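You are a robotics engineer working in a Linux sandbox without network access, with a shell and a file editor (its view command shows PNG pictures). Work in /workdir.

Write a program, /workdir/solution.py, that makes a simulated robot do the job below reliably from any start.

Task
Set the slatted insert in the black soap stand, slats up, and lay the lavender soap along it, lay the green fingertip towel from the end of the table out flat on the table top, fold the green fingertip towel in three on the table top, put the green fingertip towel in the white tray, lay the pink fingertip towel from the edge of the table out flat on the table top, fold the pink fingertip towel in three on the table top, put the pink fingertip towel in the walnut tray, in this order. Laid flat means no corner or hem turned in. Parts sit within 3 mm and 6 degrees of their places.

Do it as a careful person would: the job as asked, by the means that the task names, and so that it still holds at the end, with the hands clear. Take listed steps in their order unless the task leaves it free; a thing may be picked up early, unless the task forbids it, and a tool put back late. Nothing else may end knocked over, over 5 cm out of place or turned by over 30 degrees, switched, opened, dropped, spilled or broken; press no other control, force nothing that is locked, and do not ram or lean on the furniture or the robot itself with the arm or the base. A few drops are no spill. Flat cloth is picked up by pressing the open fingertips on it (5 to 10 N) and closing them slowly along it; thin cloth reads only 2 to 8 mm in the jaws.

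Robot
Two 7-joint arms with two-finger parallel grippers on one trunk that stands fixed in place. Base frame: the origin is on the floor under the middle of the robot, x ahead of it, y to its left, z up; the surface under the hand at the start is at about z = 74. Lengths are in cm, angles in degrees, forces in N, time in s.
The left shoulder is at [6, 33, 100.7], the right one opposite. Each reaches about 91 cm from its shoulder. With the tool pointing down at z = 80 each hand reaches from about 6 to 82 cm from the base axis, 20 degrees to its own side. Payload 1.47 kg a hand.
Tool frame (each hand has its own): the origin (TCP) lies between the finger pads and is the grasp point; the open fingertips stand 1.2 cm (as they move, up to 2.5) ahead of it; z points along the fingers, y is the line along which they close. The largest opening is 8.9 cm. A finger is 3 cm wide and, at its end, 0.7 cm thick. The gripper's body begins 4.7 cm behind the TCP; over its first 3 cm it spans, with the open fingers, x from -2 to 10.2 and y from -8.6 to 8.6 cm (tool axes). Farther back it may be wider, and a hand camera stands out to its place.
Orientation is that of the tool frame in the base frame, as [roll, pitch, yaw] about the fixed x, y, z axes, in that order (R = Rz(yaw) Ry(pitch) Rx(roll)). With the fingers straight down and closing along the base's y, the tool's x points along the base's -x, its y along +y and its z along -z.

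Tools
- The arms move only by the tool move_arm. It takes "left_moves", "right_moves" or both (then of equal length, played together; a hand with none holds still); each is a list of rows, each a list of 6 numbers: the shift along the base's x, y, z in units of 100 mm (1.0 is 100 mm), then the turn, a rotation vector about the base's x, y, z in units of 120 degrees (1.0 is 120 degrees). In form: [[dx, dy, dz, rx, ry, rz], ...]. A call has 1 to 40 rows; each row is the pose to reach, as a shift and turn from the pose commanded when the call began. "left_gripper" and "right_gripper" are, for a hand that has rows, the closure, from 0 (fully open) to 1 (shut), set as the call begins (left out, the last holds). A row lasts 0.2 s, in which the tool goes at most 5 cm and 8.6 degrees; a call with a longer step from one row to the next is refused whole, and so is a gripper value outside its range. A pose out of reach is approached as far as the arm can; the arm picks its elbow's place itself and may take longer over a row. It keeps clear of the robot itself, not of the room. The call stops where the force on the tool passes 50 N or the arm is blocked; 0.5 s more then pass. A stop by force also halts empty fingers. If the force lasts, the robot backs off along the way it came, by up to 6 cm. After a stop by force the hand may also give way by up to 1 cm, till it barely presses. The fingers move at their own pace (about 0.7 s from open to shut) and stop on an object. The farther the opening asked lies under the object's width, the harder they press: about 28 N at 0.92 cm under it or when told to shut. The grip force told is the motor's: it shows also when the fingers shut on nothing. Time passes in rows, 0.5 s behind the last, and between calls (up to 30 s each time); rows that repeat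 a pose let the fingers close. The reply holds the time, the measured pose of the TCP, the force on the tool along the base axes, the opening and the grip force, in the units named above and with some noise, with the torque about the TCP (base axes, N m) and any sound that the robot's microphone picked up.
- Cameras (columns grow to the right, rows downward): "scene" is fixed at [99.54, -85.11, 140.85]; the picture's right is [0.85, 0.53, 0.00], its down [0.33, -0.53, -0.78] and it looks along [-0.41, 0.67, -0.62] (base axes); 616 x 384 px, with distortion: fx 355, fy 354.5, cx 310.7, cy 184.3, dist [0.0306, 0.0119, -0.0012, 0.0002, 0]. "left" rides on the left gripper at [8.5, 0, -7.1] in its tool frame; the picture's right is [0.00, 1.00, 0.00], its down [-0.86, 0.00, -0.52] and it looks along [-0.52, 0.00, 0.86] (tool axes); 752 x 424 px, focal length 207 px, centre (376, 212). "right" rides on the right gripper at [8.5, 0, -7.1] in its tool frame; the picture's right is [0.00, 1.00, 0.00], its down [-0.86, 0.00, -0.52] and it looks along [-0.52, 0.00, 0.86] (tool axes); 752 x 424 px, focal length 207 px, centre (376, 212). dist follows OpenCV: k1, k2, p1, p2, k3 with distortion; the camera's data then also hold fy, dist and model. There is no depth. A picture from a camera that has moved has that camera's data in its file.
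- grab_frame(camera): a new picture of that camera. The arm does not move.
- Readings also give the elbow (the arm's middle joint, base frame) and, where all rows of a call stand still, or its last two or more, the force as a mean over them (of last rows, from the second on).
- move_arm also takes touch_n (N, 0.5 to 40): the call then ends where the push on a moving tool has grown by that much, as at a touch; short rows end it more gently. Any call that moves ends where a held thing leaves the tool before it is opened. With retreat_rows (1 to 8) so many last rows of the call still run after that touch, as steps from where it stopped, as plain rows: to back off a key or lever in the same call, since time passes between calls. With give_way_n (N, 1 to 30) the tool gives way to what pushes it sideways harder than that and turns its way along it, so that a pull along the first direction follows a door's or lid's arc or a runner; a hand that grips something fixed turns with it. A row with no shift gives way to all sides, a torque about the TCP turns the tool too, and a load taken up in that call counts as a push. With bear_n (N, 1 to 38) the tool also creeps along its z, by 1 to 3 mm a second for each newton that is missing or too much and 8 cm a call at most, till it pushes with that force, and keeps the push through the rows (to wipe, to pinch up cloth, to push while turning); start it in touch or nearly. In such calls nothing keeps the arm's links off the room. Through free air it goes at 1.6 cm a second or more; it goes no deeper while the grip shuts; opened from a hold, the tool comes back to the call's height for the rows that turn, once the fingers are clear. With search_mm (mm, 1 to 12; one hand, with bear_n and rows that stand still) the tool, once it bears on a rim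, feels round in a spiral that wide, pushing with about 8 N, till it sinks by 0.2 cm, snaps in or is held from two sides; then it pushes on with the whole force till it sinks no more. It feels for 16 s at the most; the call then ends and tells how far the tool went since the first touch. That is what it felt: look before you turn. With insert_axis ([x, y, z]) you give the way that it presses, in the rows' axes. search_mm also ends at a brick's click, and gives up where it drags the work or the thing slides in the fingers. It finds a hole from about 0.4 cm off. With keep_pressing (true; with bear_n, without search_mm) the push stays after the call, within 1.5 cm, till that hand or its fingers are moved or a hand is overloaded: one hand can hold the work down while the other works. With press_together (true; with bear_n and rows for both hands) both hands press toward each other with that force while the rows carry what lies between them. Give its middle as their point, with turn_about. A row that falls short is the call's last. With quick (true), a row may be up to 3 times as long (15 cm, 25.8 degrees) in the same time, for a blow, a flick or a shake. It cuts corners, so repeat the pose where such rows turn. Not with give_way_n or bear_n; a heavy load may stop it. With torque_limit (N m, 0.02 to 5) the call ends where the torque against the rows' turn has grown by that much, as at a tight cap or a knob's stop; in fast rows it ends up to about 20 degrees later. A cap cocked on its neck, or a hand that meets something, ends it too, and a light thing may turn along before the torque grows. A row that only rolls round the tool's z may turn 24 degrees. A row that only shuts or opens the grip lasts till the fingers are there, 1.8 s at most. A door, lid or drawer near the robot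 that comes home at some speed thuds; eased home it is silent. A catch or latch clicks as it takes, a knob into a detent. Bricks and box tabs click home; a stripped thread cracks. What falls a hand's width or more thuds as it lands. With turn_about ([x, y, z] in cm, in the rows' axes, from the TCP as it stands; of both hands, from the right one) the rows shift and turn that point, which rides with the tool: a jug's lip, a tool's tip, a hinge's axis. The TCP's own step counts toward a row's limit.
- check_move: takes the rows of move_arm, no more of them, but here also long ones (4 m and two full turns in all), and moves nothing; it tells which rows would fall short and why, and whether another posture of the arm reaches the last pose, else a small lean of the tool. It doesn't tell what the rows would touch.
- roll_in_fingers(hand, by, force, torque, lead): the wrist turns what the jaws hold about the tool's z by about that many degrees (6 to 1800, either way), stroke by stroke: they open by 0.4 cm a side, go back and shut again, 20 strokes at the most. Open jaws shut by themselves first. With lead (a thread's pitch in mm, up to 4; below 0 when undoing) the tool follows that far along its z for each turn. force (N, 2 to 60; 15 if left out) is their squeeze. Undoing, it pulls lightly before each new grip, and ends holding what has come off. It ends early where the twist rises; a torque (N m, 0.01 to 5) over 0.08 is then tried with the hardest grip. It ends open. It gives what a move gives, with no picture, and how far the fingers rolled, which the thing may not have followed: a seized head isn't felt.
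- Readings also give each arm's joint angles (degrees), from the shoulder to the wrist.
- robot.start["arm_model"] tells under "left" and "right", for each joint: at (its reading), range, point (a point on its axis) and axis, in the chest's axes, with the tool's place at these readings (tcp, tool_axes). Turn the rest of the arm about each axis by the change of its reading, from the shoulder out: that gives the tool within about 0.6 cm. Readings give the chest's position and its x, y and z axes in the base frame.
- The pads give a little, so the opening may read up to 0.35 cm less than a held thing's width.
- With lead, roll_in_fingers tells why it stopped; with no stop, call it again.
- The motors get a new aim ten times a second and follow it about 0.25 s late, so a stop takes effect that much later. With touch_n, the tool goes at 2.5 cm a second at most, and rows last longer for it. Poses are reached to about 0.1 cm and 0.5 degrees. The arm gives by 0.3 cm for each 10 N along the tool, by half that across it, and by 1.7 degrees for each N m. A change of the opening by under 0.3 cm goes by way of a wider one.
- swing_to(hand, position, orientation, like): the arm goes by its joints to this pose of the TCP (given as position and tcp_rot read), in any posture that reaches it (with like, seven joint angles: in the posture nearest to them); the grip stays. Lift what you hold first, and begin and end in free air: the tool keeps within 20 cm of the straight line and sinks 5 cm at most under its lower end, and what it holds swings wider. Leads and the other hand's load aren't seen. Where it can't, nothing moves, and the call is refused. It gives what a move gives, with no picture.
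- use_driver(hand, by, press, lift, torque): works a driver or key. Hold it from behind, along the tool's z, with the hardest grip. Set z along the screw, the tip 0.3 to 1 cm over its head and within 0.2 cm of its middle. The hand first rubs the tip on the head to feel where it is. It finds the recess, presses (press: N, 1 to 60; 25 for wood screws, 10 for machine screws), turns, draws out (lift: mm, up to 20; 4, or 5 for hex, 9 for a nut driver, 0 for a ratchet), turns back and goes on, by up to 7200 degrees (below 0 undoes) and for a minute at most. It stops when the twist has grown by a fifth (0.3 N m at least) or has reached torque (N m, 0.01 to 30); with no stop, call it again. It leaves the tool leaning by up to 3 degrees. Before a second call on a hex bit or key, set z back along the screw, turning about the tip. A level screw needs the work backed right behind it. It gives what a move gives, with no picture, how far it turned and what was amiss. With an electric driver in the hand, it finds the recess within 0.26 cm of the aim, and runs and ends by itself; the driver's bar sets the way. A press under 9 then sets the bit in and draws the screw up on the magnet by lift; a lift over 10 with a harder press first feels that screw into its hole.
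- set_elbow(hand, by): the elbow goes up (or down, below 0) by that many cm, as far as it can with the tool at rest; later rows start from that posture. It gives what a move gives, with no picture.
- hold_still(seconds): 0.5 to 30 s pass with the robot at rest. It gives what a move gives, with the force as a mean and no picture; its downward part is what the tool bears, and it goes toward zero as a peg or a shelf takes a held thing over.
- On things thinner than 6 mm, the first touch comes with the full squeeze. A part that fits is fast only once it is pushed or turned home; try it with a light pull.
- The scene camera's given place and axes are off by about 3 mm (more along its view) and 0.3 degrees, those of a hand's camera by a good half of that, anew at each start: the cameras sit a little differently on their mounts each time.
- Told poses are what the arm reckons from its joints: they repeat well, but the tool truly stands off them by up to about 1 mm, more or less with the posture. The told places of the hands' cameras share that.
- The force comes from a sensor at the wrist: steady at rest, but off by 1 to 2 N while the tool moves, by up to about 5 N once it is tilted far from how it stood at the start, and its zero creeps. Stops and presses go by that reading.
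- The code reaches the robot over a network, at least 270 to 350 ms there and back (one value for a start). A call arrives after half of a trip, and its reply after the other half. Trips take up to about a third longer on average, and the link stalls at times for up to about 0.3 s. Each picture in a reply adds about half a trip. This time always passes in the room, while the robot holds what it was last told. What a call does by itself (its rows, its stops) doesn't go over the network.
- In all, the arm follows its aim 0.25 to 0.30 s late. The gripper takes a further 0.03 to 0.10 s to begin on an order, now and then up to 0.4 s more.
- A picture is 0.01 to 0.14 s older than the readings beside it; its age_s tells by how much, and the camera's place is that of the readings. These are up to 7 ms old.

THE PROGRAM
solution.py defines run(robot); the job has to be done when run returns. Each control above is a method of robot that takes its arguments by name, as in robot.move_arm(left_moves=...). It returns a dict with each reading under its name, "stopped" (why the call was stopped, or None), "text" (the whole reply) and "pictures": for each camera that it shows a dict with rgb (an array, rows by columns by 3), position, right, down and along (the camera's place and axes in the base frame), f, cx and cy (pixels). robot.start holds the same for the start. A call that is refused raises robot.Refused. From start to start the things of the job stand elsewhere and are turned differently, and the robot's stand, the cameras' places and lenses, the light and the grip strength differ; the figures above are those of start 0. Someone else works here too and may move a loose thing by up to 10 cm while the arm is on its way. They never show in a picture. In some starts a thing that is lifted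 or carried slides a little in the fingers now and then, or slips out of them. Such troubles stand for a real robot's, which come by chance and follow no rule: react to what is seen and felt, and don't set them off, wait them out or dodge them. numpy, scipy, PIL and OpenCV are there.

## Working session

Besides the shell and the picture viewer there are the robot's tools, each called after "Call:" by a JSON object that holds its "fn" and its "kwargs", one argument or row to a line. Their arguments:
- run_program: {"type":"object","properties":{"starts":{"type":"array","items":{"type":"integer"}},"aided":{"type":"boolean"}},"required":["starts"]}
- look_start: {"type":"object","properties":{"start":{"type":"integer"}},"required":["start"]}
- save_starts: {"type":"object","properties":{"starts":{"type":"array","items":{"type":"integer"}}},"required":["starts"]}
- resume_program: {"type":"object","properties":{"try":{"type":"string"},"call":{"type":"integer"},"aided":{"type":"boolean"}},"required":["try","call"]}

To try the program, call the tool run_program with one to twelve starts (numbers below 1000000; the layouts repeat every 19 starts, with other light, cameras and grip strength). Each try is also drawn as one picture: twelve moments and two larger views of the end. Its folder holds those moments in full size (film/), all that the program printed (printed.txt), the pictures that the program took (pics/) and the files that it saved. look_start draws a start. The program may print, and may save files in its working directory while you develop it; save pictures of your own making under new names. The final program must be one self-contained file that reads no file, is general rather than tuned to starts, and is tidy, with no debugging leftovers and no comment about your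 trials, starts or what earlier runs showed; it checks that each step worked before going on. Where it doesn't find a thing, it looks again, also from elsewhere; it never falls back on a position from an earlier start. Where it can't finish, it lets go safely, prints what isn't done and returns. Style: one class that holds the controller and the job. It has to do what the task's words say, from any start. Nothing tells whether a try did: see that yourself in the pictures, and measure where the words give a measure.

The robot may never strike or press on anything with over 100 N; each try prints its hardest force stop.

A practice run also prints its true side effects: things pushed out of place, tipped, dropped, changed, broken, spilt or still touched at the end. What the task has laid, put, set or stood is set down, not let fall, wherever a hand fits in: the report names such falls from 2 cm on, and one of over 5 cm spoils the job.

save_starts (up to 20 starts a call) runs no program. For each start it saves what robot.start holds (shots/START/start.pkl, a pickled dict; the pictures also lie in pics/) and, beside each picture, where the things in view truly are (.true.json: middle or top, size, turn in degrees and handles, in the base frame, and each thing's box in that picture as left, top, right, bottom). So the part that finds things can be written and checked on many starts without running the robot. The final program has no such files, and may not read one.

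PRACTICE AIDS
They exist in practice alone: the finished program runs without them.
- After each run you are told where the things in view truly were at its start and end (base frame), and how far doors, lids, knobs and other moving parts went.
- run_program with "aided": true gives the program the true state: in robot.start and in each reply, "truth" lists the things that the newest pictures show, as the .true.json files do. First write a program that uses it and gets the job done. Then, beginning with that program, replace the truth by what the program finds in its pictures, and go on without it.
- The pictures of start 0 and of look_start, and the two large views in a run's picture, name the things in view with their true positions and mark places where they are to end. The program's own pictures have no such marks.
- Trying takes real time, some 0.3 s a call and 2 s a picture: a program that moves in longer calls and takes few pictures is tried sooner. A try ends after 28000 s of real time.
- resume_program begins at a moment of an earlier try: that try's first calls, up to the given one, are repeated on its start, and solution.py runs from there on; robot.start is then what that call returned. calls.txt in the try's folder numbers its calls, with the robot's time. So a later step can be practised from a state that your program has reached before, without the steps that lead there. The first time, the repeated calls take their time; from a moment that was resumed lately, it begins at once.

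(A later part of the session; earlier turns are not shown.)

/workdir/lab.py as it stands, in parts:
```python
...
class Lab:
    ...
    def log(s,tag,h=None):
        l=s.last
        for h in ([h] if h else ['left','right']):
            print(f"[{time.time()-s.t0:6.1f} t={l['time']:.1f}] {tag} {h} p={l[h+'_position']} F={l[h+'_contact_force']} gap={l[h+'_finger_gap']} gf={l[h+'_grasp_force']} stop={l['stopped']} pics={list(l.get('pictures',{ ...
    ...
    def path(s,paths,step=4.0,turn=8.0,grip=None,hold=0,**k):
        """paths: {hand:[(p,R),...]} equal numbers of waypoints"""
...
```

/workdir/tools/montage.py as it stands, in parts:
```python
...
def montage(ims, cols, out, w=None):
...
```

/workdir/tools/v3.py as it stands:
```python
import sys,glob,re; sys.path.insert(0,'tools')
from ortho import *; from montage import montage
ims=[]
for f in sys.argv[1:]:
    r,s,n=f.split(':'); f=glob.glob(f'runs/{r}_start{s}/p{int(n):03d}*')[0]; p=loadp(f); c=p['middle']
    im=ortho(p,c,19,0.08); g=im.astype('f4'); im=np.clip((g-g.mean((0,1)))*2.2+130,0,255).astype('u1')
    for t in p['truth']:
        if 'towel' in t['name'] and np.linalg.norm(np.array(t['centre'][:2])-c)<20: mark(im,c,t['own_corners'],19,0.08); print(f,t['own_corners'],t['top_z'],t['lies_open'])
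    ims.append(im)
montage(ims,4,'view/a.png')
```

View /workdir/view/a.png

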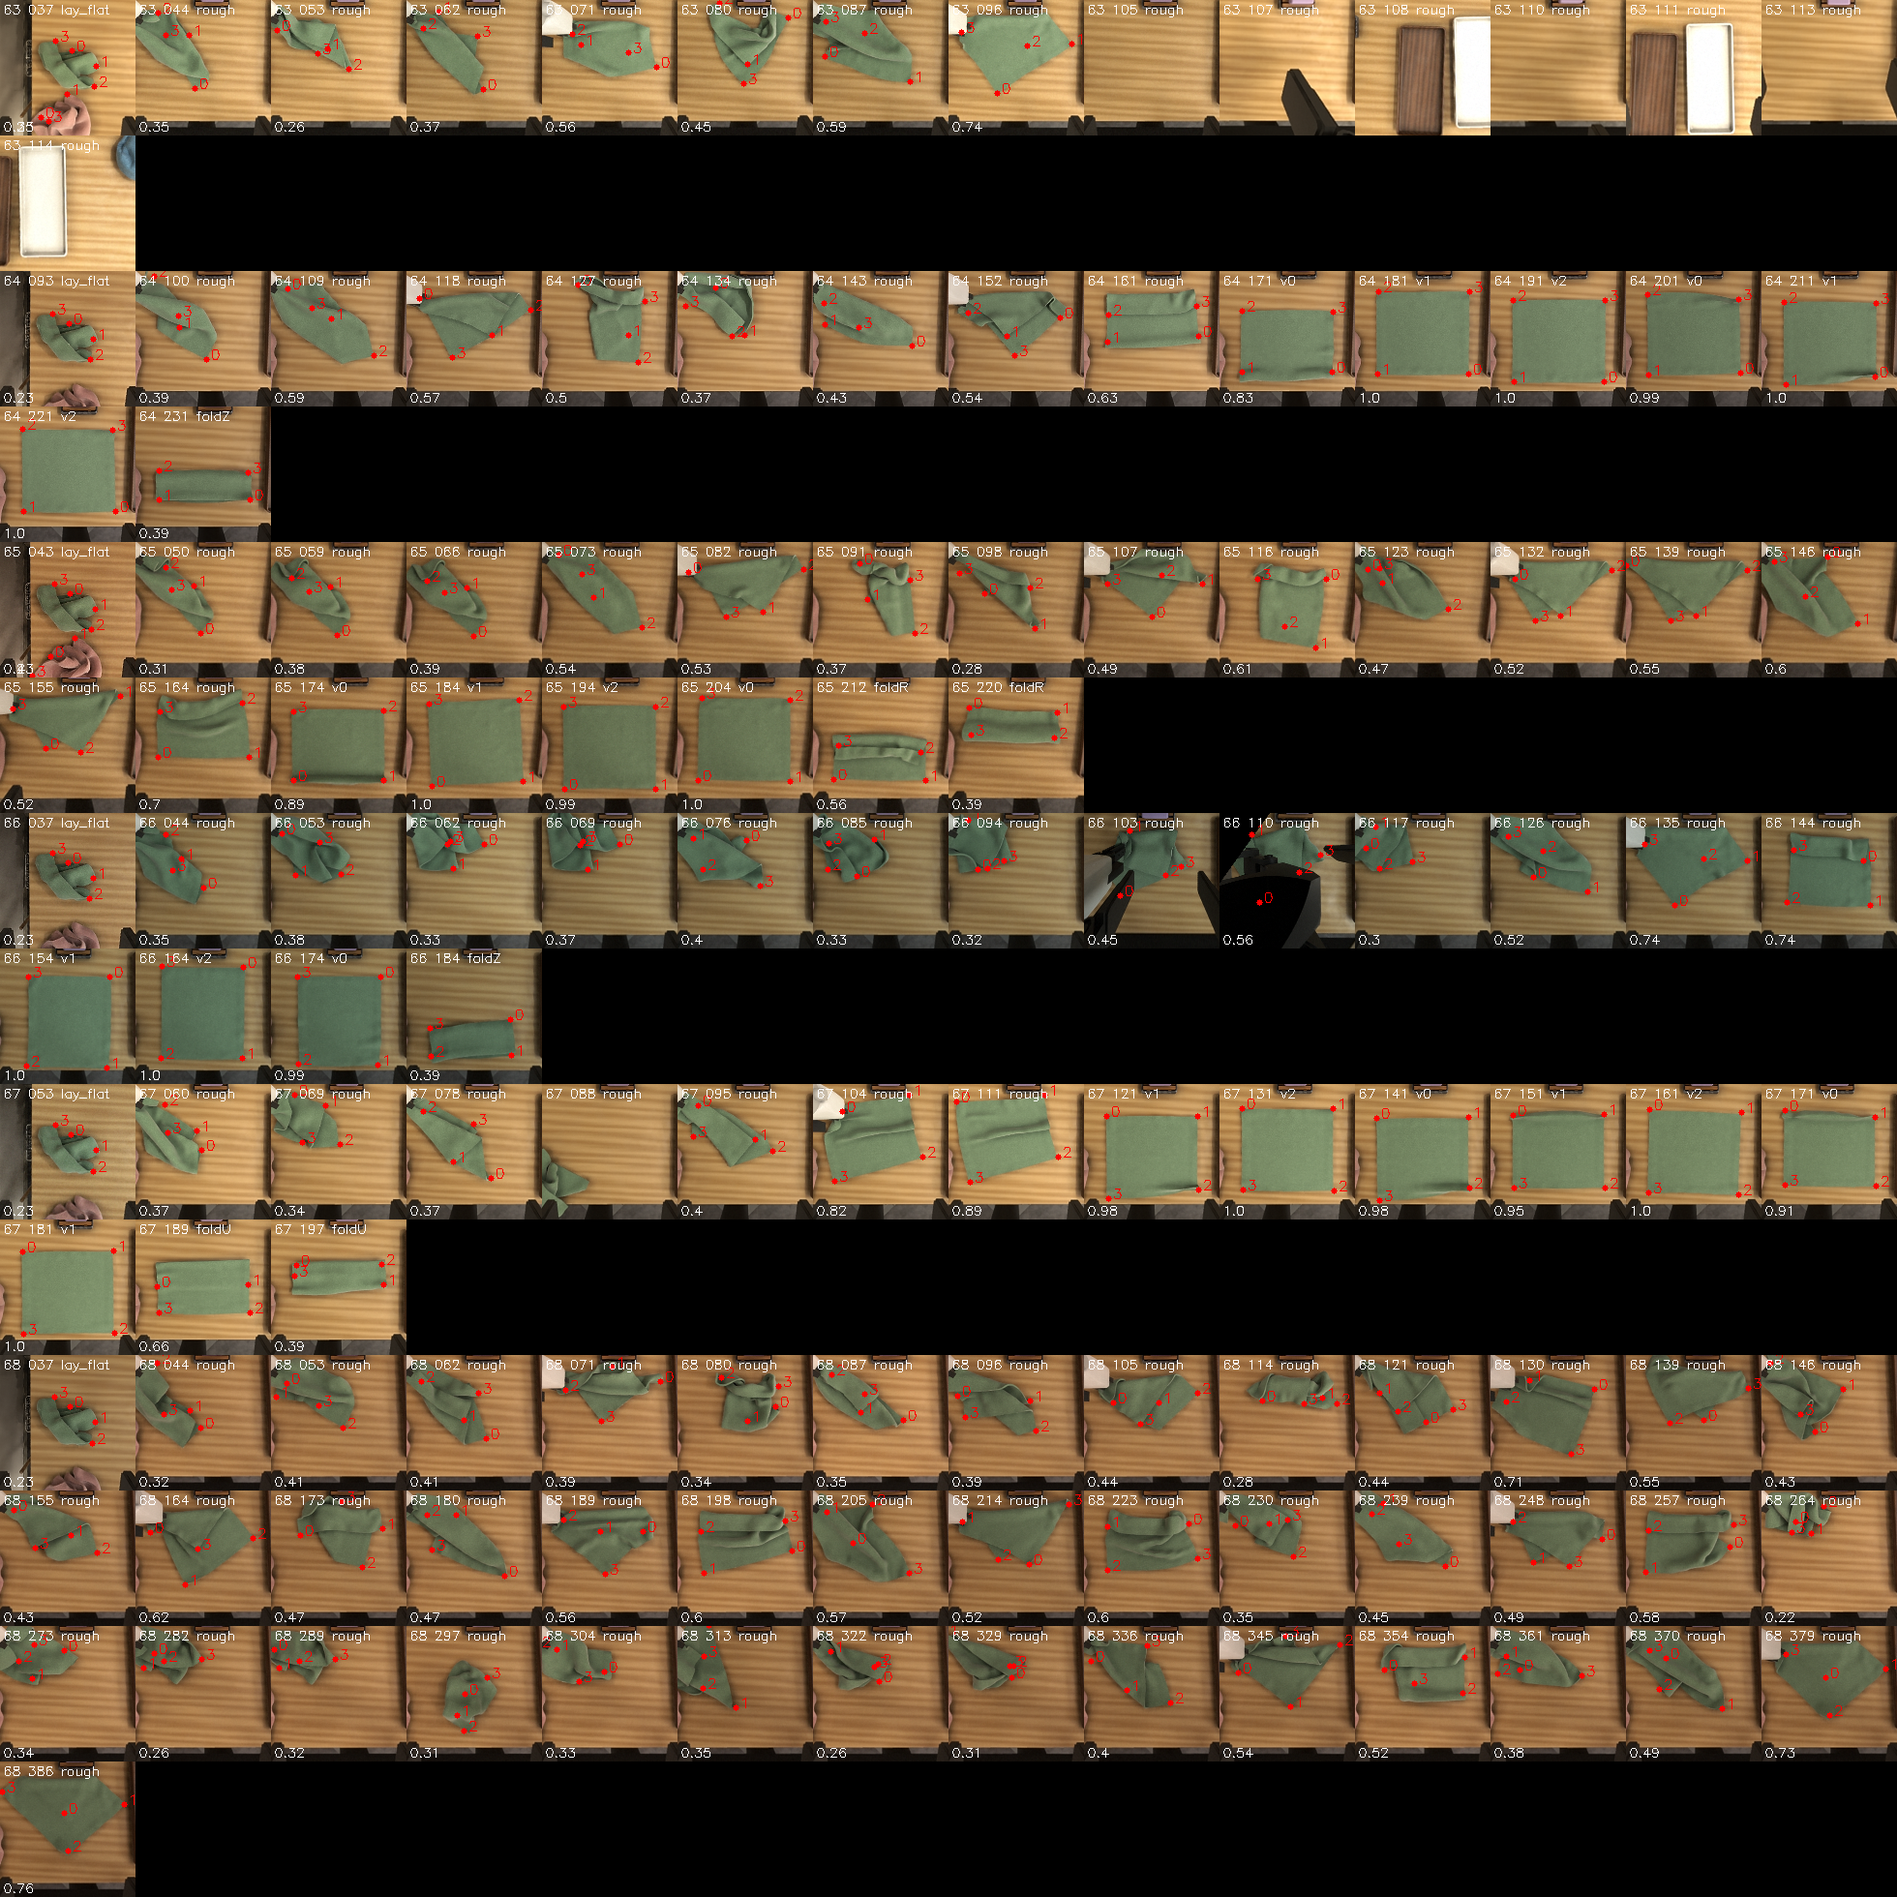

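```bash
cd /workdir; grep -E "#(9[6-9]|10[0-5])\]" runs/011_start63/log.txt | cut -c1-330; echo; grep -E "#(9[4-9]|10[0-9]|11[0-2])\]" runs/011_start66/log.txt | cut -c1-330; echo; grep -h "left the tool" runs/011_*/log.txt | cut -c1-170; cat runs/011_start63/printed.txt | head
```

```text
[ 507 241.6 #96] pic right survey<open_out<lay_flat [([[31.2, 5.3, 74.5], [47.1, -18.8, 75.0], [46.5, -4.4, 74.3], [50.9, 16.9, 74.7]], 0.74)]
[ 516 246.4 #97] mv travel<pinch 16 R[34.3, 4.9, 2.0] F[-0.2, 0.2, -0.5] g4.51 
[ 520 248.5 #98] mv pinch<pinch_tip 5 R[34.5, 4.8, 0.3] F[0.2, 0.8, 1.5] g4.51 stopped in row 5 (right hand): TOUCH
[ 543 254.7 #99] mv pinch<pinch_tip 3 R[34.6, 4.8, 0.4] F[1.1, -0.1, 5.9] g0.41 
[ 554 258.2 #100] mv draw_taut<lay_down 16 L[31.7, 9.7, 24.3] F[-1.3, -1.3, 1.3] g0.48 R[26.3, -4.5, 24.0] F[-1.5, 0.2, -0.2] g0.0 stopped in row 14 (right hand): the held thing left the tool
[ 569 264.7 #101] mv draw_taut<lay_down 28 L[23.1, 14.5, 31.2] F[-0.5, -0.5, -0.7] g0.48 R[23.0, -15.7, 31.2] F[0.5, 0.2, 0.0] g0.0 
[ 569 264.7 #101] taut 30.201512556046904
[ 578 268.2 #102] mv let_go<lay_flat 10 L[23.0, 14.5, 3.5] F[-0.4, -0.2, -0.2] g0.48 R[23.0, -15.7, 3.5] F[0.4, 0.5, 0.1] g0.0 
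[ 583 270.1 #103] mv let_go<lay_flat 3 L[23.1, 14.4, 3.5] F[-0.3, 0.1, -0.2] g4.97 R[23.0, -15.7, 3.5] F[0.4, 0.5, 0.1] g4.97 
[ 588 273.0 #104] mv travel<survey 10 L[41.9, 37.3, 24.9] F[-0.2, -0.5, -0.3] g8.88 R[38.1, -0.8, 28.0] F[0.3, 0.5, -0.4] g8.88 
[ 589 273.0 #105] pic right survey<lay_flat<run []

[ 405 225.8 #94] pic right survey<open_out<lay_flat [([[48.3, 15.5, 76.1], [64.2, 18.5, 79.2], [48.5, 12.5, 74.8], [51.0, 7.1, 74.3]], 0.32)]
[ 405 225.8 #94] trailed 17.13425815601465
[ 414 229.8 #95] mv travel<pinch 9 R[59.6, 8.4, 2.1] F[0.0, 0.1, 0.1] g4.45 
[ 419 231.7 #96] mv pinch<pinch_tip 5 R[59.7, 8.5, 0.6] F[0.4, 0.1, 1.7] g4.47 stopped in row 5 (right hand): TOUCH
[ 426 234.1 #97] mv pinch<pinch_tip 3 R[59.8, 8.7, 0.7] F[0.4, 2.0, 6.3] g0.88 
[ 437 237.5 #98] mv draw_taut<lay_over_fold 13 L[33.5, 10.5, 26.9] F[-0.9, 2.6, 1.0] g0.8 R[33.4, -0.7, 26.4] F[0.8, -2.6, -1.9] g0.85 
[ 442 239.1 #99] mv draw_taut<lay_over_fold 28 L[33.6, 11.2, 27.0] F[-0.2, -0.7, 0.0] g0.8 R[33.5, -1.3, 26.6] F[0.0, 1.1, -0.7] g0.85 stopped in row 4 (right hand): TOUCH
[ 442 239.1 #99] taut 12.48657430649471
[ 452 242.2 #100] mv lay_over_fold<open_out 11 L[56.2, 11.2, 2.6] F[-1.0, -0.4, 2.4] g0.8 R[56.1, -1.1, 2.4] F[-0.2, 0.7, -0.3] g0.85 
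[ 458 244.0 #101] mv open_out<lay_flat 3 R[56.2, -1.3, 2.4] F[-0.1, -3.4, -0.5] g4.92 
[ 462 245.5 #102] mv travel<survey 8 R[56.0, -1.4, 10.0] F[1.5, 0.9, 1.2] g8.88 stops so far: 1 | stopped in row 4 (left hand): the arm was blocked (arm near the other arm)
[ 463 245.5 #103] pic right survey<open_out<lay_flat [([[39.9, 13.3, 74.3], [60.9, 10.2, 75.8], [46.4, -1.4, 74.9], [49.3, -6.4, 74.3]], 0.45)]
[ 472 248.8 #104] mv travel<pinch 10 R[47.3, 4.4, 5.8] F[-1.6, -4.3, -1.0] g4.53 stops so far: 2, the hardest at 63 N | stopped in row 10 (right hand): the force on the tool passed its limit at 63 N (the readings are from after the stop) (hand on the other arm)
[ 476 250.0 #105] mv pinch<pinch_tip 15 R[48.7, 3.8, 8.3] F[-0.1, 0.5, 0.3] g4.53 stops so far: 2, the hardest at 63 N | stopped in row 2 (right hand): TOUCH (hand on the other arm)
[ 480 251.8 #106] mv pinch<pinch_tip 3 R[48.7, 3.7, 7.6] F[0.5, -0.8, 1.1] g0.0 stops so far: 2, the hardest at 63 N
[ 484 253.2 #107] mv let_go<lay_flat 3 L[53.9, 15.0, 1.4] F[-5.9, 14.3, 0.2] g0.8 R[50.4, 3.2, 4.9] F[4.9, -17.1, 18.3] g0.0 stops so far: 2, the hardest at 63 N
[ 489 255.1 #108] mv let_go<lay_flat 3 L[53.6, 15.3, 0.9] F[-5.1, 16.3, -9.8] g5.12 R[50.1, 3.1, 4.4] F[5.9, -15.8, 13.4] g5.0 stops so far: 2, the hardest at 63 N
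[ 492 256.5 #109] mv travel<survey 10 L[53.8, 15.9, 8.6] F[0.4, -1.6, 1.6] g8.88 R[51.0, 3.0, 9.5] F[0.2, -0.4, 0.6] g8.88 stops so far: 3, the hardest at 63 N | stopped in row 3 (right hand): the force on the tool passed its limit at 50 N (the readings are from after the stop)
[ 493 256.5 #110] pic right survey<lay_flat<run [([[37.6, 12.0, 74.3], [59.5, 14.7, 75.2], [47.2, -0.8, 74.9], [52.8, -7.7, 74.3]], 0.56)]
[ 493 256.5 #110] flat? [19.3 11.6 14.4 13.5] 2.5 0.25
[ 496 261.0 #111] mv travel<pinch 12 L[55.8, 13.6, 3.4] F[-0.1, 0.2, 0.0] g4.47 R[41.7, -35.0, 24.6] F[0.1, 0.2, 0.2] g4.53 stops so far: 3, the hardest at 63 N
[ 500 263.3 #112] mv pinch<pinch_tip 8 L[56.1, 13.5, 1.0] F[-0.5, 0.0, 2.7] g4.53 stops so far: 3, the hardest at 63 N | stopped in row 7 (left hand): TOUCH

[  58  55.5 #23] mv carry_part<set_in_stand 13 R[48.7, -1.3, 4.5] F[1.0, 0.5, -0.3] g4.59 stopped in row 8 (right hand): the held thing left the tool
[  72  74.7 #33] mv carry_part<set_in_stand 13 R[57.7, -2.8, 4.6] F[0.7, -1.3, -0.8] g4.59 stopped in row 13 (right hand): the held thing left the tool
[ 942 482.3 #193] mv trail<open_out 14 L[40.7, -1.0, 4.6] F[-1.5, -1.0, 1.7] g0.0 stopped in row 3 (left hand): the held thing left the tool
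[1021 523.5 #208] mv draw_taut<lay_over_fold 12 L[42.0, 16.0, 17.3] F[-2.1, -0.2, 1.5] g0.0 R[34.2, -7.6, 17.2] F[-2.3, 0.4, 2.1] g0.69 stopped in row 9 (left hand): the 
[1012 466.1 #183] mv draw_taut<lay_down 15 L[32.4, 14.2, 27.6] F[-1.6, -1.3, 2.4] g0.63 R[29.7, -1.0, 27.3] F[-0.8, -1.6, 2.2] g0.0 stopped in row 15 (right hand): the he
[ 554 258.2 #100] mv draw_taut<lay_down 16 L[31.7, 9.7, 24.3] F[-1.3, -1.3, 1.3] g0.48 R[26.3, -4.5, 24.0] F[-1.5, 0.2, -0.2] g0.0 stopped in row 14 (right hand): the hel
[  70  71.4 #29] mv carry_part<set_in_stand 13 L[52.8, 10.1, 4.6] F[0.9, -0.3, 0.2] g4.56 stopped in row 7 (left hand): the held thing left the tool
[  85  90.1 #39] mv carry_part<set_in_stand 13 L[58.7, 6.3, 4.5] F[-1.1, 0.6, -0.1] g4.56 stopped in row 11 (left hand): the held thing left the tool
[ 291 191.6 #82] mv draw_taut<lay_over_fold 12 L[58.7, 11.1, 8.4] F[-0.3, -0.9, -0.4] g0.31 R[43.7, -6.8, 4.0] F[1.3, 0.2, 3.8] g0.0 stopped in row 3 (right hand): the he
[1803 804.9 #293] mv trail<open_out 25 L[41.1, 11.1, 36.7] F[-0.6, -0.9, -0.1] g0.0 stopped in row 14 (left hand): the held thing left the tool
True 72
Traceback (most recent call last):
  File "solution.py", line 790, in run
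    ring = J.lay_flat('green'); print(ring is not None, round(J.state['time']))
  File "solution.py", line 699, in lay_flat
    ring = self.survey(colour)
```

View /workdir/runs/011_start63/film.png

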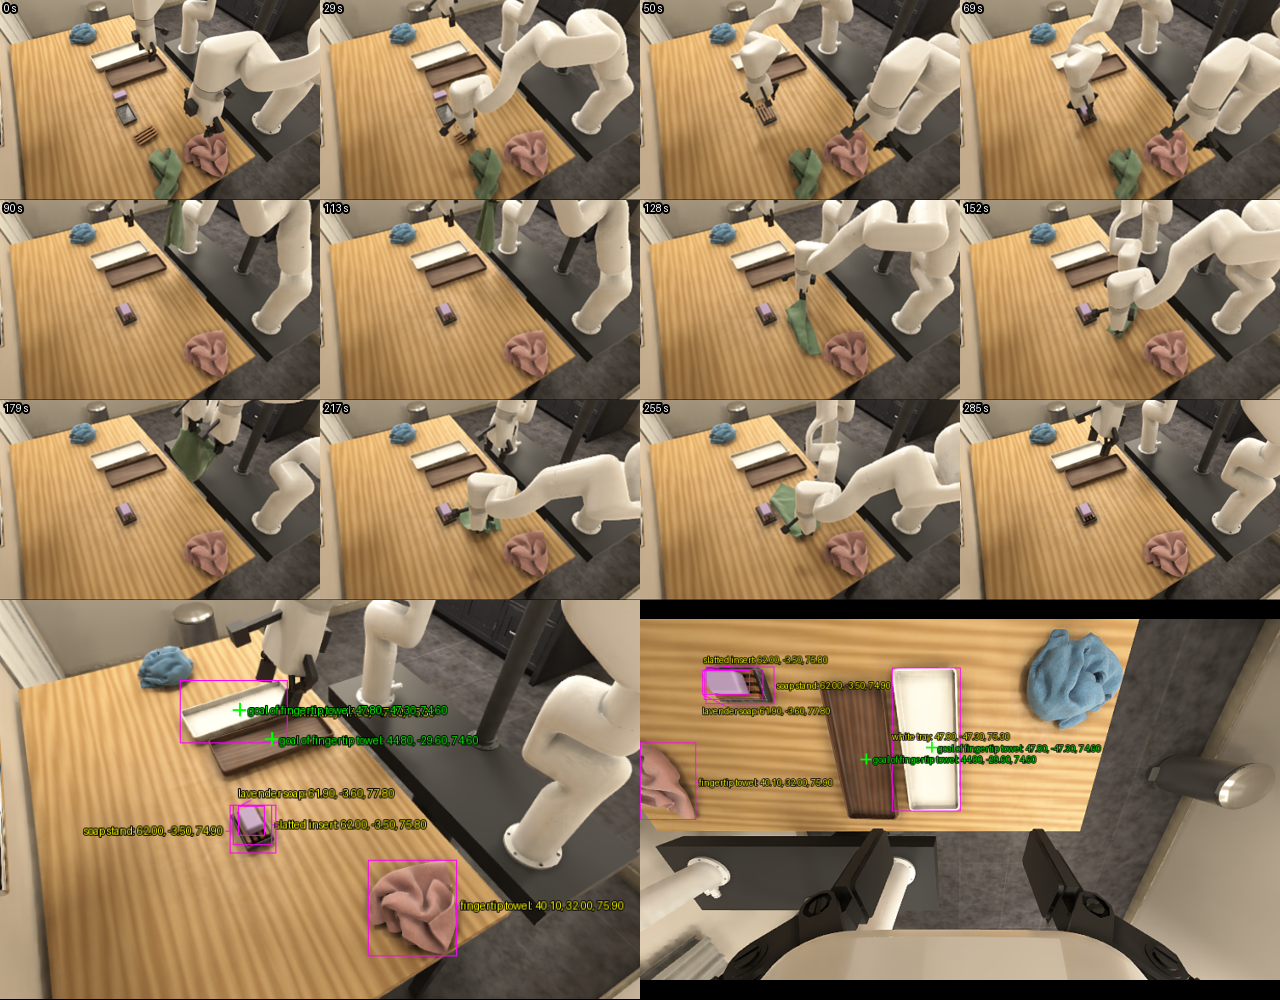

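```bash
cd /workdir; cat > tools/t_pinch.py <<'EOF'
import re,glob,sys,ast,numpy as np
for d in sorted(glob.glob(sys.argv[1])):
    L=open(d+'/log.txt').read().split('\n'); last=None; out=[]
    for i,l in enumerate(L):
        if ' pic ' in l:
            try: t=ast.literal_eval(l[l.index('[',5):])
            except: t=[]
            if t: last=np.array(t[0][0])
        m=re.search(r'#(\d+)\] mv pinch<pinch_tip 3 ([LR])(\[.*?\]) F(\[.*?\]) g([\d.]+)',l)
        if m and last is not None:
            p=np.array(ast.literal_eval(m.group(3))); dd=np.linalg.norm(last[:,:2]-p[:2],axis=1); k=dd.argmin()
            nxt=L[i+1]; what=re.search(r'mv (\w+<\w+)',nxt); what=what.group(1) if what else ''
            lost=any('left the tool' in x for x in L[i+1:i+3])
            if m.group(2)=='R' or float(m.group(5))<.1 or lost: out.append(f"{m.group(1)}{m.group(2)} d{dd[k]:.1f} z{p[2]:.1f} g{m.group(5)}{' LOST' if lost else ''} {what.split('<')[-1][:8]}")
    print(d[-2:], ' | '.join(o for o in out if 'lay_over' not in o or 'LOST' in o))
EOF
python3 tools/t_pinch.py 'runs/011_*'; grep -h "mv pinch<lay_by_hem 3" runs/011_*/log.txt | grep -o "g[0-9.]*" | sort | uniq -c | sort -k2 | tr '\n' ' '; cat lab.py | head -40
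```

```text
57 75R d3.0 z0.4 g0.66 lay_down
58 85R d3.6 z0.6 g0.36 lay_down
59 56R d0.7 z0.6 g0.94 lay_down | 90R d1.3 z0.7 g0.43 lay_down
60 108R d3.0 z0.4 g0.51 lay_down | 133R d3.8 z0.7 g0.44 lay_down
61 103R d2.8 z0.3 g0.49 lay_down | 146R d3.0 z0.9 g0.92 lay_down | 155L d5.6 z0.8 g0.0 lay_flat | 171L d3.3 z0.4 g0.0 lay_flat | 178L d3.3 z0.4 g0.03 lay_flat | 185L d3.5 z0.4 g0.03 lay_flat | 192L d3.4 z0.4 g0.13 LOST open_out | 207R d6.3 z0.6 g0.73 LOST lay_over | 233R d0.6 z0.6 g0.59 lay_down | 258R d3.4 z0.6 g0.0 lay_flat | 290R d3.5 z0.4 g0.59 lay_down | 315R d3.2 z0.4 g0.49 lay_down
62 80R d3.9 z0.4 g0.48 lay_down | 98L d3.4 z0.9 g0.0 lay_flat | 139R d3.8 z0.4 g0.51 lay_down | 182R d3.5 z0.4 g0.33 LOST lay_down | 216R d3.4 z0.4 g0.51 lay_down
63 74R d7.3 z0.4 g0.67 lay_down | 99R d3.4 z0.4 g0.41 LOST lay_down
64 121R d3.4 z0.4 g0.59 lay_down | 155R d3.5 z0.4 g0.68 lay_down
65 55L d3.7 z0.7 g0.0 lay_flat | 62L d3.9 z0.6 g0.0 lay_flat | 85R d3.9 z0.5 g0.77 lay_down | 110R d3.7 z0.4 g0.64 lay_down | 135R d1.4 z26.2 g0.0 lay_flat | 158R d3.9 z0.5 g0.35 lay_down
66 65R d6.6 z1.7 g0.0 lay_flat | 106R d5.6 z7.6 g0.0 lay_flat | 138R d3.4 z0.4 g0.45 lay_down
67 81R d8.0 z0.6 g0.35 LOST lay_over | 107R d10.3 z19.1 g0.0 lay_flat
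68 74R d3.5 z0.4 g0.49 lay_down | 108R d5.2 z0.7 g0.8 lay_down | 133R d3.2 z0.4 g0.49 lay_down | 167R d3.2 z0.4 g0.56 lay_down | 192R d3.3 z0.4 g0.59 lay_down | 217R d3.4 z0.4 g0.38 lay_down | 251R d3.6 z0.6 g0.73 lay_down | 285R d9.9 z20.8 g0.0 lay_flat | 292L d5.5 z1.0 g0.38 LOST open_out | 325R d1.8 z16.8 g0.0 lay_flat | 348R d3.3 z0.4 g0.49 lay_down | 382R d2.0 z4.6 g0.0 lay_flat
      1 g0.29       1 g0.33       2 g0.35       2 g0.36       1 g0.37       1 g0.4       1 g0.41       9 g0.43       6 g0.44      10 g0.45       5 g0.47       2 g0.48       1 g0.5       1 g0.51       2 g0.53       1 g0.54       3 g0.59       3 g0.62       3 g0.63       2 g0.64       2 g0.65       2 g0.66       3 g0.67       7 g0.68       2 g0.69       1 g0.7       2 g0.71       3 g0.72       1 g0.76       1 g0.78       1 g0.81 import numpy as np, time, pickle, cv2
from scipy.spatial.transform import Rotation as Rot
DOWN=np.diag([-1.,1,-1])
def ori(yaw=0,pitch=0,roll=0):
    """fingers down, turned by yaw; pitch leans fingers toward heading (+), roll to the left (+)"""
    return Rot.from_euler('z',yaw,degrees=True).as_matrix()@Rot.from_euler('y',-pitch,degrees=True).as_matrix()@Rot.from_euler('x',roll,degrees=True).as_matrix()@DOWN
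class Lab:
    def __init__(s,robot):
        s.r=robot; s.last=robot.start; s.t0=time.time(); s.n=0
    def pos(s,h): return np.array(s.last[h+'_position'],float)
    def rot(s,h): return Rot.from_euler('xyz',s.last[h+'_tcp_rot'],degrees=True).as_matrix()
    def log(s,tag,h=None):
        l=s.last
        for h in ([h] if h else ['left','right']):
            print(f"[{time.time()-s.t0:6.1f} t={l['time']:.1f}] {tag} {h} p={l[h+'_position']} F={l[h+'_contact_force']} gap={l[h+'_finger_gap']} gf={l[h+'_grasp_force']} stop={l['stopped']} pics={list(l.get('pictures',{}))}")
    def call(s,name,**k):
        r=getattr(s.r,name)(**k)
        if 'left_position' in r: s.last=r
        return r
    def path(s,paths,step=4.0,turn=8.0,grip=None,hold=0,**k):
        """paths: {hand:[(p,R),...]} equal numbers of waypoints"""
        hs=list(paths); cur={h:(s.pos(h),s.rot(h)) for h in hs}; org=dict(cur)
        rows={h:[] for h in hs}
        for i in range(len(paths[hs[0]])):
            n=1; seg={}
            for h in hs:
                p,R=paths[h][i]; p=cur[h][0] if p is None else np.array(p,float); R=cur[h][1] if R is None else R
                rv=Rot.from_matrix(R@cur[h][1].T).as_rotvec()
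                n=max(n,int(np.ceil(np.linalg.norm(p-cur[h][0])/step)),int(np.ceil(np.degrees(np.linalg.norm(rv))/turn)))
                seg[h]=(p,R,rv)
            for h in hs:
                p,R,rv=seg[h]
                for j in range(1,n+1):
                    rows[h].append((cur[h][0]+(p-cur[h][0])*j/n,Rot.from_rotvec(rv*j/n).as_matrix()@cur[h][1]))
                cur[h]=(p,R)
        for h in hs: rows[h]+=[rows[h][-1]]*hold
        N=len(rows[hs[0]])
        for a in range(0,N,40):
            kw=dict(k)
            for h in hs:
```

```bash
cd /workdir; grep -hE "blocked|approached|limit" runs/011_*/log.txt | grep -v "the hardest at 63" | cut -c1-420 | head -20; python3 tools/v3.py 011:60:105 011:60:114 011:64:118 011:64:127 011:68:164 011:68:173 011:68:189 011:68:198 011:62:136 011:62:145 011:65:107 011:65:116 >/dev/null
```

```text
[ 302 185.5 #82] mv travel<pinch 16 R[40.4, -2.9, 22.4] F[-0.2, -0.3, 0.6] g4.45 right hand out of reach, approached as far as the arm can: row 6 (row 6: the arm would meet the other arm; short by 1.5 cm and 7.0 degrees)
[1157 582.4 #230] mv travel<pinch 15 R[39.3, 1.1, 23.5] F[-0.2, -0.5, -0.1] g4.55 right hand out of reach, approached as far as the arm can: row 5 (row 5: the arm would meet the other arm; short by 1.7 cm and 9.0 degrees)
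[1020 585.8 #235] mv carry<run 14 R[40.2, 9.3, 31.6] F[0.1, -0.2, -0.4] g0.99 right hand out of reach, approached as far as the arm can: row 14 (row 14: joint 1 at its end (1 is at the shoulder); short by 2.9 cm and 0.0 degrees)
[ 671 329.6 #133] mv travel<pinch 16 R[43.3, 5.7, 27.0] F[0.2, -0.3, -0.5] g4.51 right hand out of reach, approached as far as the arm can: row 2 (row 2: the arm would meet the other arm; short by 0.4 cm and 2.0 degrees)
[ 675 330.6 #134] mv pinch<pinch_tip 40 R[43.3, 5.6, 26.9] F[0.0, -0.5, -0.3] g4.51 right hand out of reach, approached as far as the arm can: row 1 (row 1: the arm would meet the other arm; short by 0.4 cm and 2.0 degrees)
[ 684 333.7 #136] mv let_go<lay_flat 9 L[56.3, 19.7, 2.5] F[-0.1, -0.2, -0.3] g0.77 R[43.5, 5.7, 23.5] F[-0.3, -0.2, -0.2] g0.0 right hand out of reach, approached as far as the arm can: row 2 (row 2: the arm would meet the other arm; short by 2.3 cm and 0.0 degrees)
[ 803 384.9 #154] mv travel<survey 9 R[45.4, 3.3, 25.0] F[-2.8, 2.3, 1.9] g8.9 stops so far: 1 | stopped in row 9 (left hand): the arm was blocked (arm near the other arm)
[ 462 245.5 #102] mv travel<survey 8 R[56.0, -1.4, 10.0] F[1.5, 0.9, 1.2] g8.88 stops so far: 1 | stopped in row 4 (left hand): the arm was blocked (arm near the other arm)
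[ 459 262.9 #105] mv travel<pinch 11 R[40.3, 0.5, 19.4] F[-0.2, 0.1, 0.0] g4.52 right hand out of reach, approached as far as the arm can: row 5 (row 5: the arm would meet the other arm; short by 0.6 cm and 2.0 degrees)
[ 462 264.0 #106] mv pinch<pinch_tip 40 R[40.3, 0.4, 19.4] F[-0.1, 0.0, 0.2] g4.52 right hand out of reach, approached as far as the arm can: row 1 (row 1: the arm would meet the other arm; short by 0.5 cm and 2.0 degrees)
[ 466 265.8 #107] mv pinch<pinch_tip 3 R[40.3, 0.4, 19.1] F[0.1, 0.2, -0.2] g0.0 right hand out of reach, approached as far as the arm can: row 3 (row 3: the arm would meet the robot's body; short by 0.0 cm and 0.0 degrees)
[1739 776.1 #283] mv travel<pinch 8 R[40.5, 11.4, 22.7] F[-0.1, -0.2, -0.6] g4.51 right hand out of reach, approached as far as the arm can: row 3 (row 3: joint 1 at its end (1 is at the shoulder); short by 2.2 cm and 4.0 degrees)
[1742 777.8 #284] mv pinch<pinch_tip 40 R[41.0, 11.6, 21.4] F[0.3, -0.2, -0.6] g4.51 right hand out of reach, approached as far as the arm can: row 4 (row 4: joint 1 at its end (1 is at the shoulder); short by 0.6 cm and 0.0 degrees)
[1972 891.9 #323] mv travel<pinch 8 R[42.4, 11.1, 18.0] F[-0.5, 0.1, -0.2] g4.44 right hand out of reach, approached as far as the arm can: row 4 (row 4: joint 1 at its end (1 is at the shoulder); short by 1.1 cm and 2.0 degrees)
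[1975 893.2 #324] mv pinch<pinch_tip 38 R[42.6, 11.1, 17.5] F[-0.2, -0.2, -0.6] g4.44 right hand out of reach, approached as far as the arm can: row 2 (row 2: joint 1 at its end (1 is at the shoulder); short by 0.4 cm and 0.0 degrees)
[2284 1046.4 #380] mv travel<pinch 14 R[34.4, 9.4, 6.0] F[-0.1, 0.1, -0.4] g4.44 right hand out of reach, approached as far as the arm can: row 14 (row 14: joint 1, 7 at its end (1 is at the shoulder); short by 4.1 cm and 0.0 degrees)
[2287 1047.8 #381] mv pinch<pinch_tip 13 R[34.3, 9.3, 5.1] F[-0.3, -0.2, -0.6] g4.44 right hand out of reach, approached as far as the arm can: row 3 (row 3: joint 1, 7 at its end (1 is at the shoulder); short by 0.6 cm and 0.0 degrees)
[2291 1049.7 #382] mv pinch<pinch_tip 3 R[34.4, 9.2, 4.6] F[-0.4, -0.4, -0.4] g0.0 right hand out of reach, approached as far as the arm can: row 3 (row 3: joint 1, 7 at its end (1 is at the shoulder); short by 0.0 cm and 0.0 degrees)
[2293 1050.8 #383] mv let_go<lay_flat 1 L[51.1, 25.8, 2.5] F[0.0, 0.1, 0.0] g0.38 R[34.4, 9.2, 4.6] F[-0.3, -0.3, -0.4] g0.0 right hand out of reach, approached as far as the arm can: row 1 (row 1: joint 1, 7 at its end (1 is at the shoulder); short by 1.1 cm and 2.0 degrees)
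```

View /workdir/view/a.png

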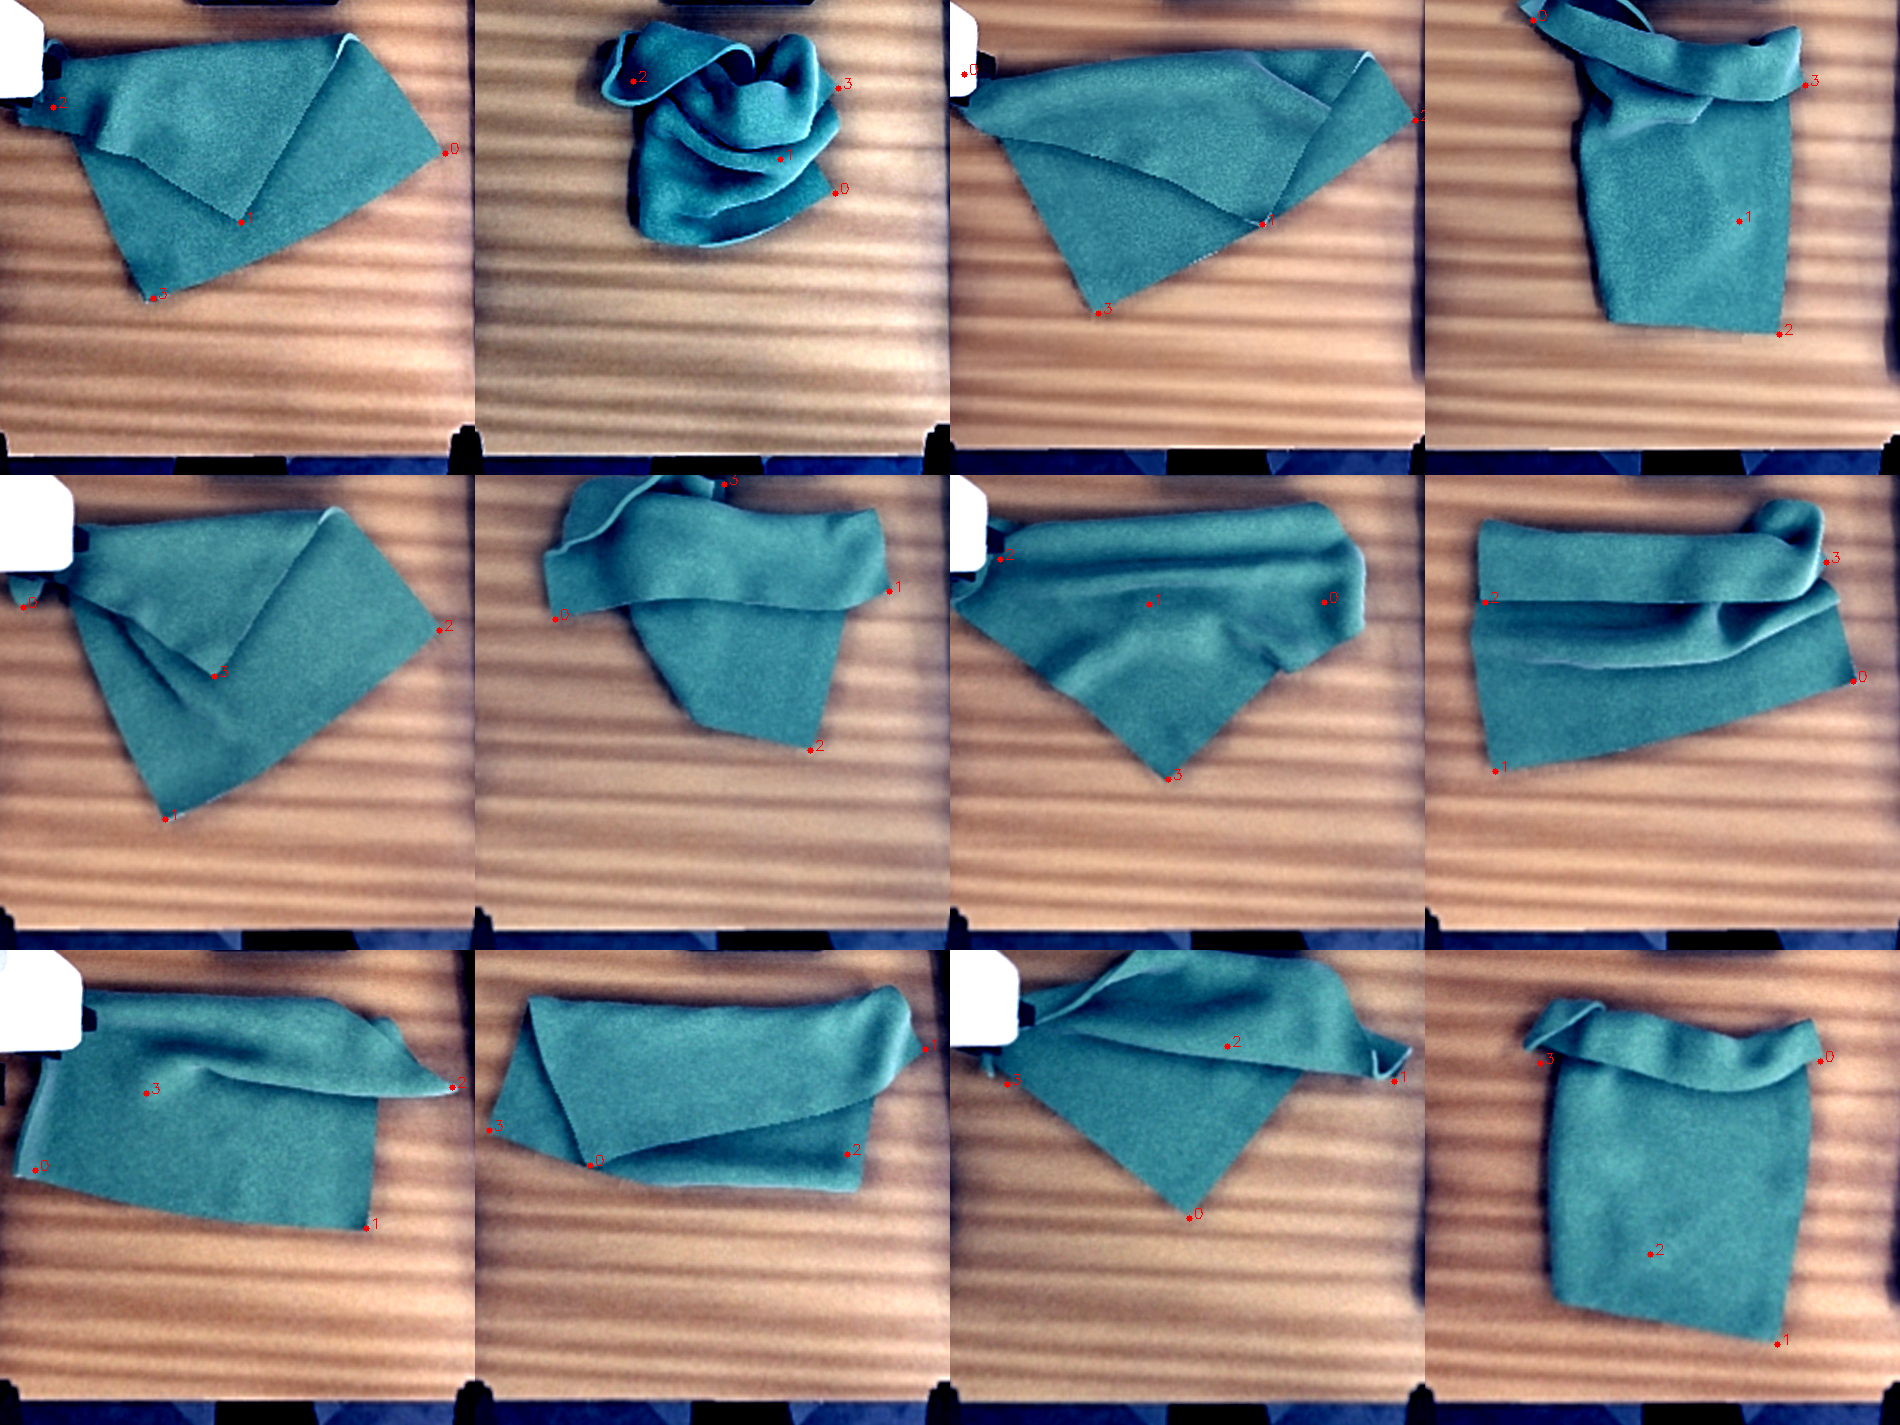

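```bash
cd /workdir; for s in 57 58 59 60 62 64 65 66 67; do echo $s $(grep -E "box|pinch<carry 3|mv carry" runs/011_start$s/log.txt | tail -3 | cut -c14-110 | tr '\n' ' '); done; ls runs/011_start57/film; python3 - <<'EOF'
import cv2,glob,sys
sys.path.insert(0,'tools'); from montage import montage
ims=[cv2.imread(sorted(glob.glob(f'runs/011_start{s}/film/*'))[11]) for s in (57,58,59,60,62,64,65,66,67)]
print([i.shape for i in ims]); montage([cv2.resize(i,(616,384)) for i in ims],3,'view/b.png')
EOF
python3 tools/v3.py 011:57:147 011:58:147 011:59:152 011:60:205 011:62:260 011:62:268 011:64:231 011:66:184
```

```text
57 147] box [48.78 -5.64 1.36] 10.223020553588867 31.50992774963379 150] mv pinch<carry 3 R[49.1, -18.7, 1.2] F[-0.3, 1.3, 5.7] g0.77 151] mv carry<run 14 R[48.6, 0.3, 33.8] F[0.1, -0.1, -0.5] g0.73
58 147] box [48.18 -4.28 2.99] 10.273538589477539 28.425640106201172 150] mv pinch<carry 3 R[48.9, -15.8, 1.3] F[-1.3, 0.9, 6.7] g0.91 151] mv carry<run 13 R[47.8, 1.5, 30.9] F[-0.2, -0.9, -0.3] g0.8
59 152] box [52.11 6.17 -1.89] 10.966691017150879 27.99802017211914 155] mv pinch<carry 3 R[51.8, -5.1, 1.3] F[-0.9, 1.2, 5.9] g1.22 156] mv carry<run 13 R[52.3, 12.0, 30.3] F[0.0, 0.0, -0.5] g1.22
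60 205] box [44.75 -0.4 1.83] 10.958052635192871 30.82659149169922 208] mv pinch<carry 3 R[45.3, -13.2, 1.2] F[1.9, 0.2, 5.6] g0.95 209] mv carry<run 14 R[44.4, 5.5, 33.2] F[1.3, -0.4, -0.8] g0.92
62 268] box [46.24 5.35 4.71] 12.335129737854004 28.137847900390625 271] mv pinch<carry 3 R[47.3, -6.0, 1.2] F[-1.3, 0.8, 6.8] g0.87 272] mv carry<run 13 R[45.6, 11.1, 30.5] F[-0.4, -0.5, -0.5] g0.72
64 231] box [40.35 4.88 0. ] 10.60000228881836 31.57297134399414 234] mv pinch<carry 3 R[40.5, -8.2, 0.9] F[-0.2, 1.9, 5.7] g1.08 235] mv carry<run 14 R[40.2, 9.3, 31.6] F[0.1, -0.2, -0.4] g0.99 right hand out of reach, approac
65 220] box [50.87 6.78 -3.16] 11.288418769836426 32.08150863647461 223] mv pinch<carry 3 R[50.9, 6.9, 1.5] F[-2.5, -0.4, 6.0] g0.45 stops so far: 1 224] mv carry<run 9 R[50.8, 6.5, 21.6] F[0.0, 0.2, -0.7] g0.45 stops so far: 1
66 184] box [36.55 3.67 5.18] 11.788874626159668 27.48763656616211 187] mv pinch<carry 3 R[37.7, -7.4, 1.1] F[-0.1, 2.0, 6.0] g1.07 stops so far: 3, the hardest at 188] mv carry<run 13 R[35.9, 9.5, 29.9] F[0.3, 0.0, -0.2] g1.05 stops so far: 3, the hardest at 6
67 197] box [47.65 -5.89 3.35] 10.98340129852295 30.980815887451172 200] mv pinch<carry 3 R[48.6, -18.8, 1.2] F[0.3, 0.1, 6.5] g1.09 201] mv carry<run 14 R[47.1, -0.0, 33.3] F[-0.1, 0.2, 0.0] g0.94
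00_0s.png
01_33s.png
02_52s.png
03_78s.png
04_96s.png
05_129s.png
06_157s.png
07_201s.png
08_246s.png
09_310s.png
10_365s.png
11_408s.png
[(400, 640, 3), (400, 640, 3), (400, 640, 3), (400, 640, 3), (400, 640, 3), (400, 640, 3), (400, 640, 3), (400, 640, 3), (400, 640, 3)]
runs/011_start57/p147_right.pkl [[45.4, 8.9, 74.3], [46.9, -20.5, 74.4], [51.8, -19.5, 74.9], [51.4, 9.2, 74.8]] 76.7 0.36
runs/011_start58/p147_right.pkl [[50.8, -17.9, 75.3], [51.4, -17.0, 74.8], [47.9, 9.0, 74.9], [46.6, 8.2, 74.9]] 77.4 0.32
runs/011_start59/p152_right.pkl [[54.6, -5.8, 74.9], [54.8, -5.8, 75.9], [53.0, 18.8, 74.9], [48.6, 18.9, 74.3]] 77.8 0.34
runs/011_start60/p205_right.pkl [[46.2, 14.5, 75.0], [43.8, -14.3, 74.7], [43.6, -15.6, 74.3], [42.5, 13.9, 74.3]] 76.7 0.39
runs/011_start62/p260_right.pkl [[27.9, -8.5, 74.3], [40.6, -6.5, 75.6], [39.4, 18.1, 75.7], [27.7, 18.1, 74.3]] 77.1 0.56
runs/011_start62/p268_right.pkl [[53.5, -7.5, 74.5], [43.7, -6.9, 75.5], [42.8, 17.9, 75.9], [51.5, 17.9, 74.3]] 77.3 0.39
runs/011_start64/p231_right.pkl [[35.9, -10.2, 74.3], [35.8, 19.6, 74.3], [45.3, 19.5, 75.2], [44.8, -9.6, 74.7]] 77.4 0.39
runs/011_start66/p184_right.pkl [[43.6, -8.7, 74.3], [32.0, -9.0, 74.3], [31.6, 17.0, 74.3], [40.6, 17.3, 75.0]] 76.9 0.39
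```

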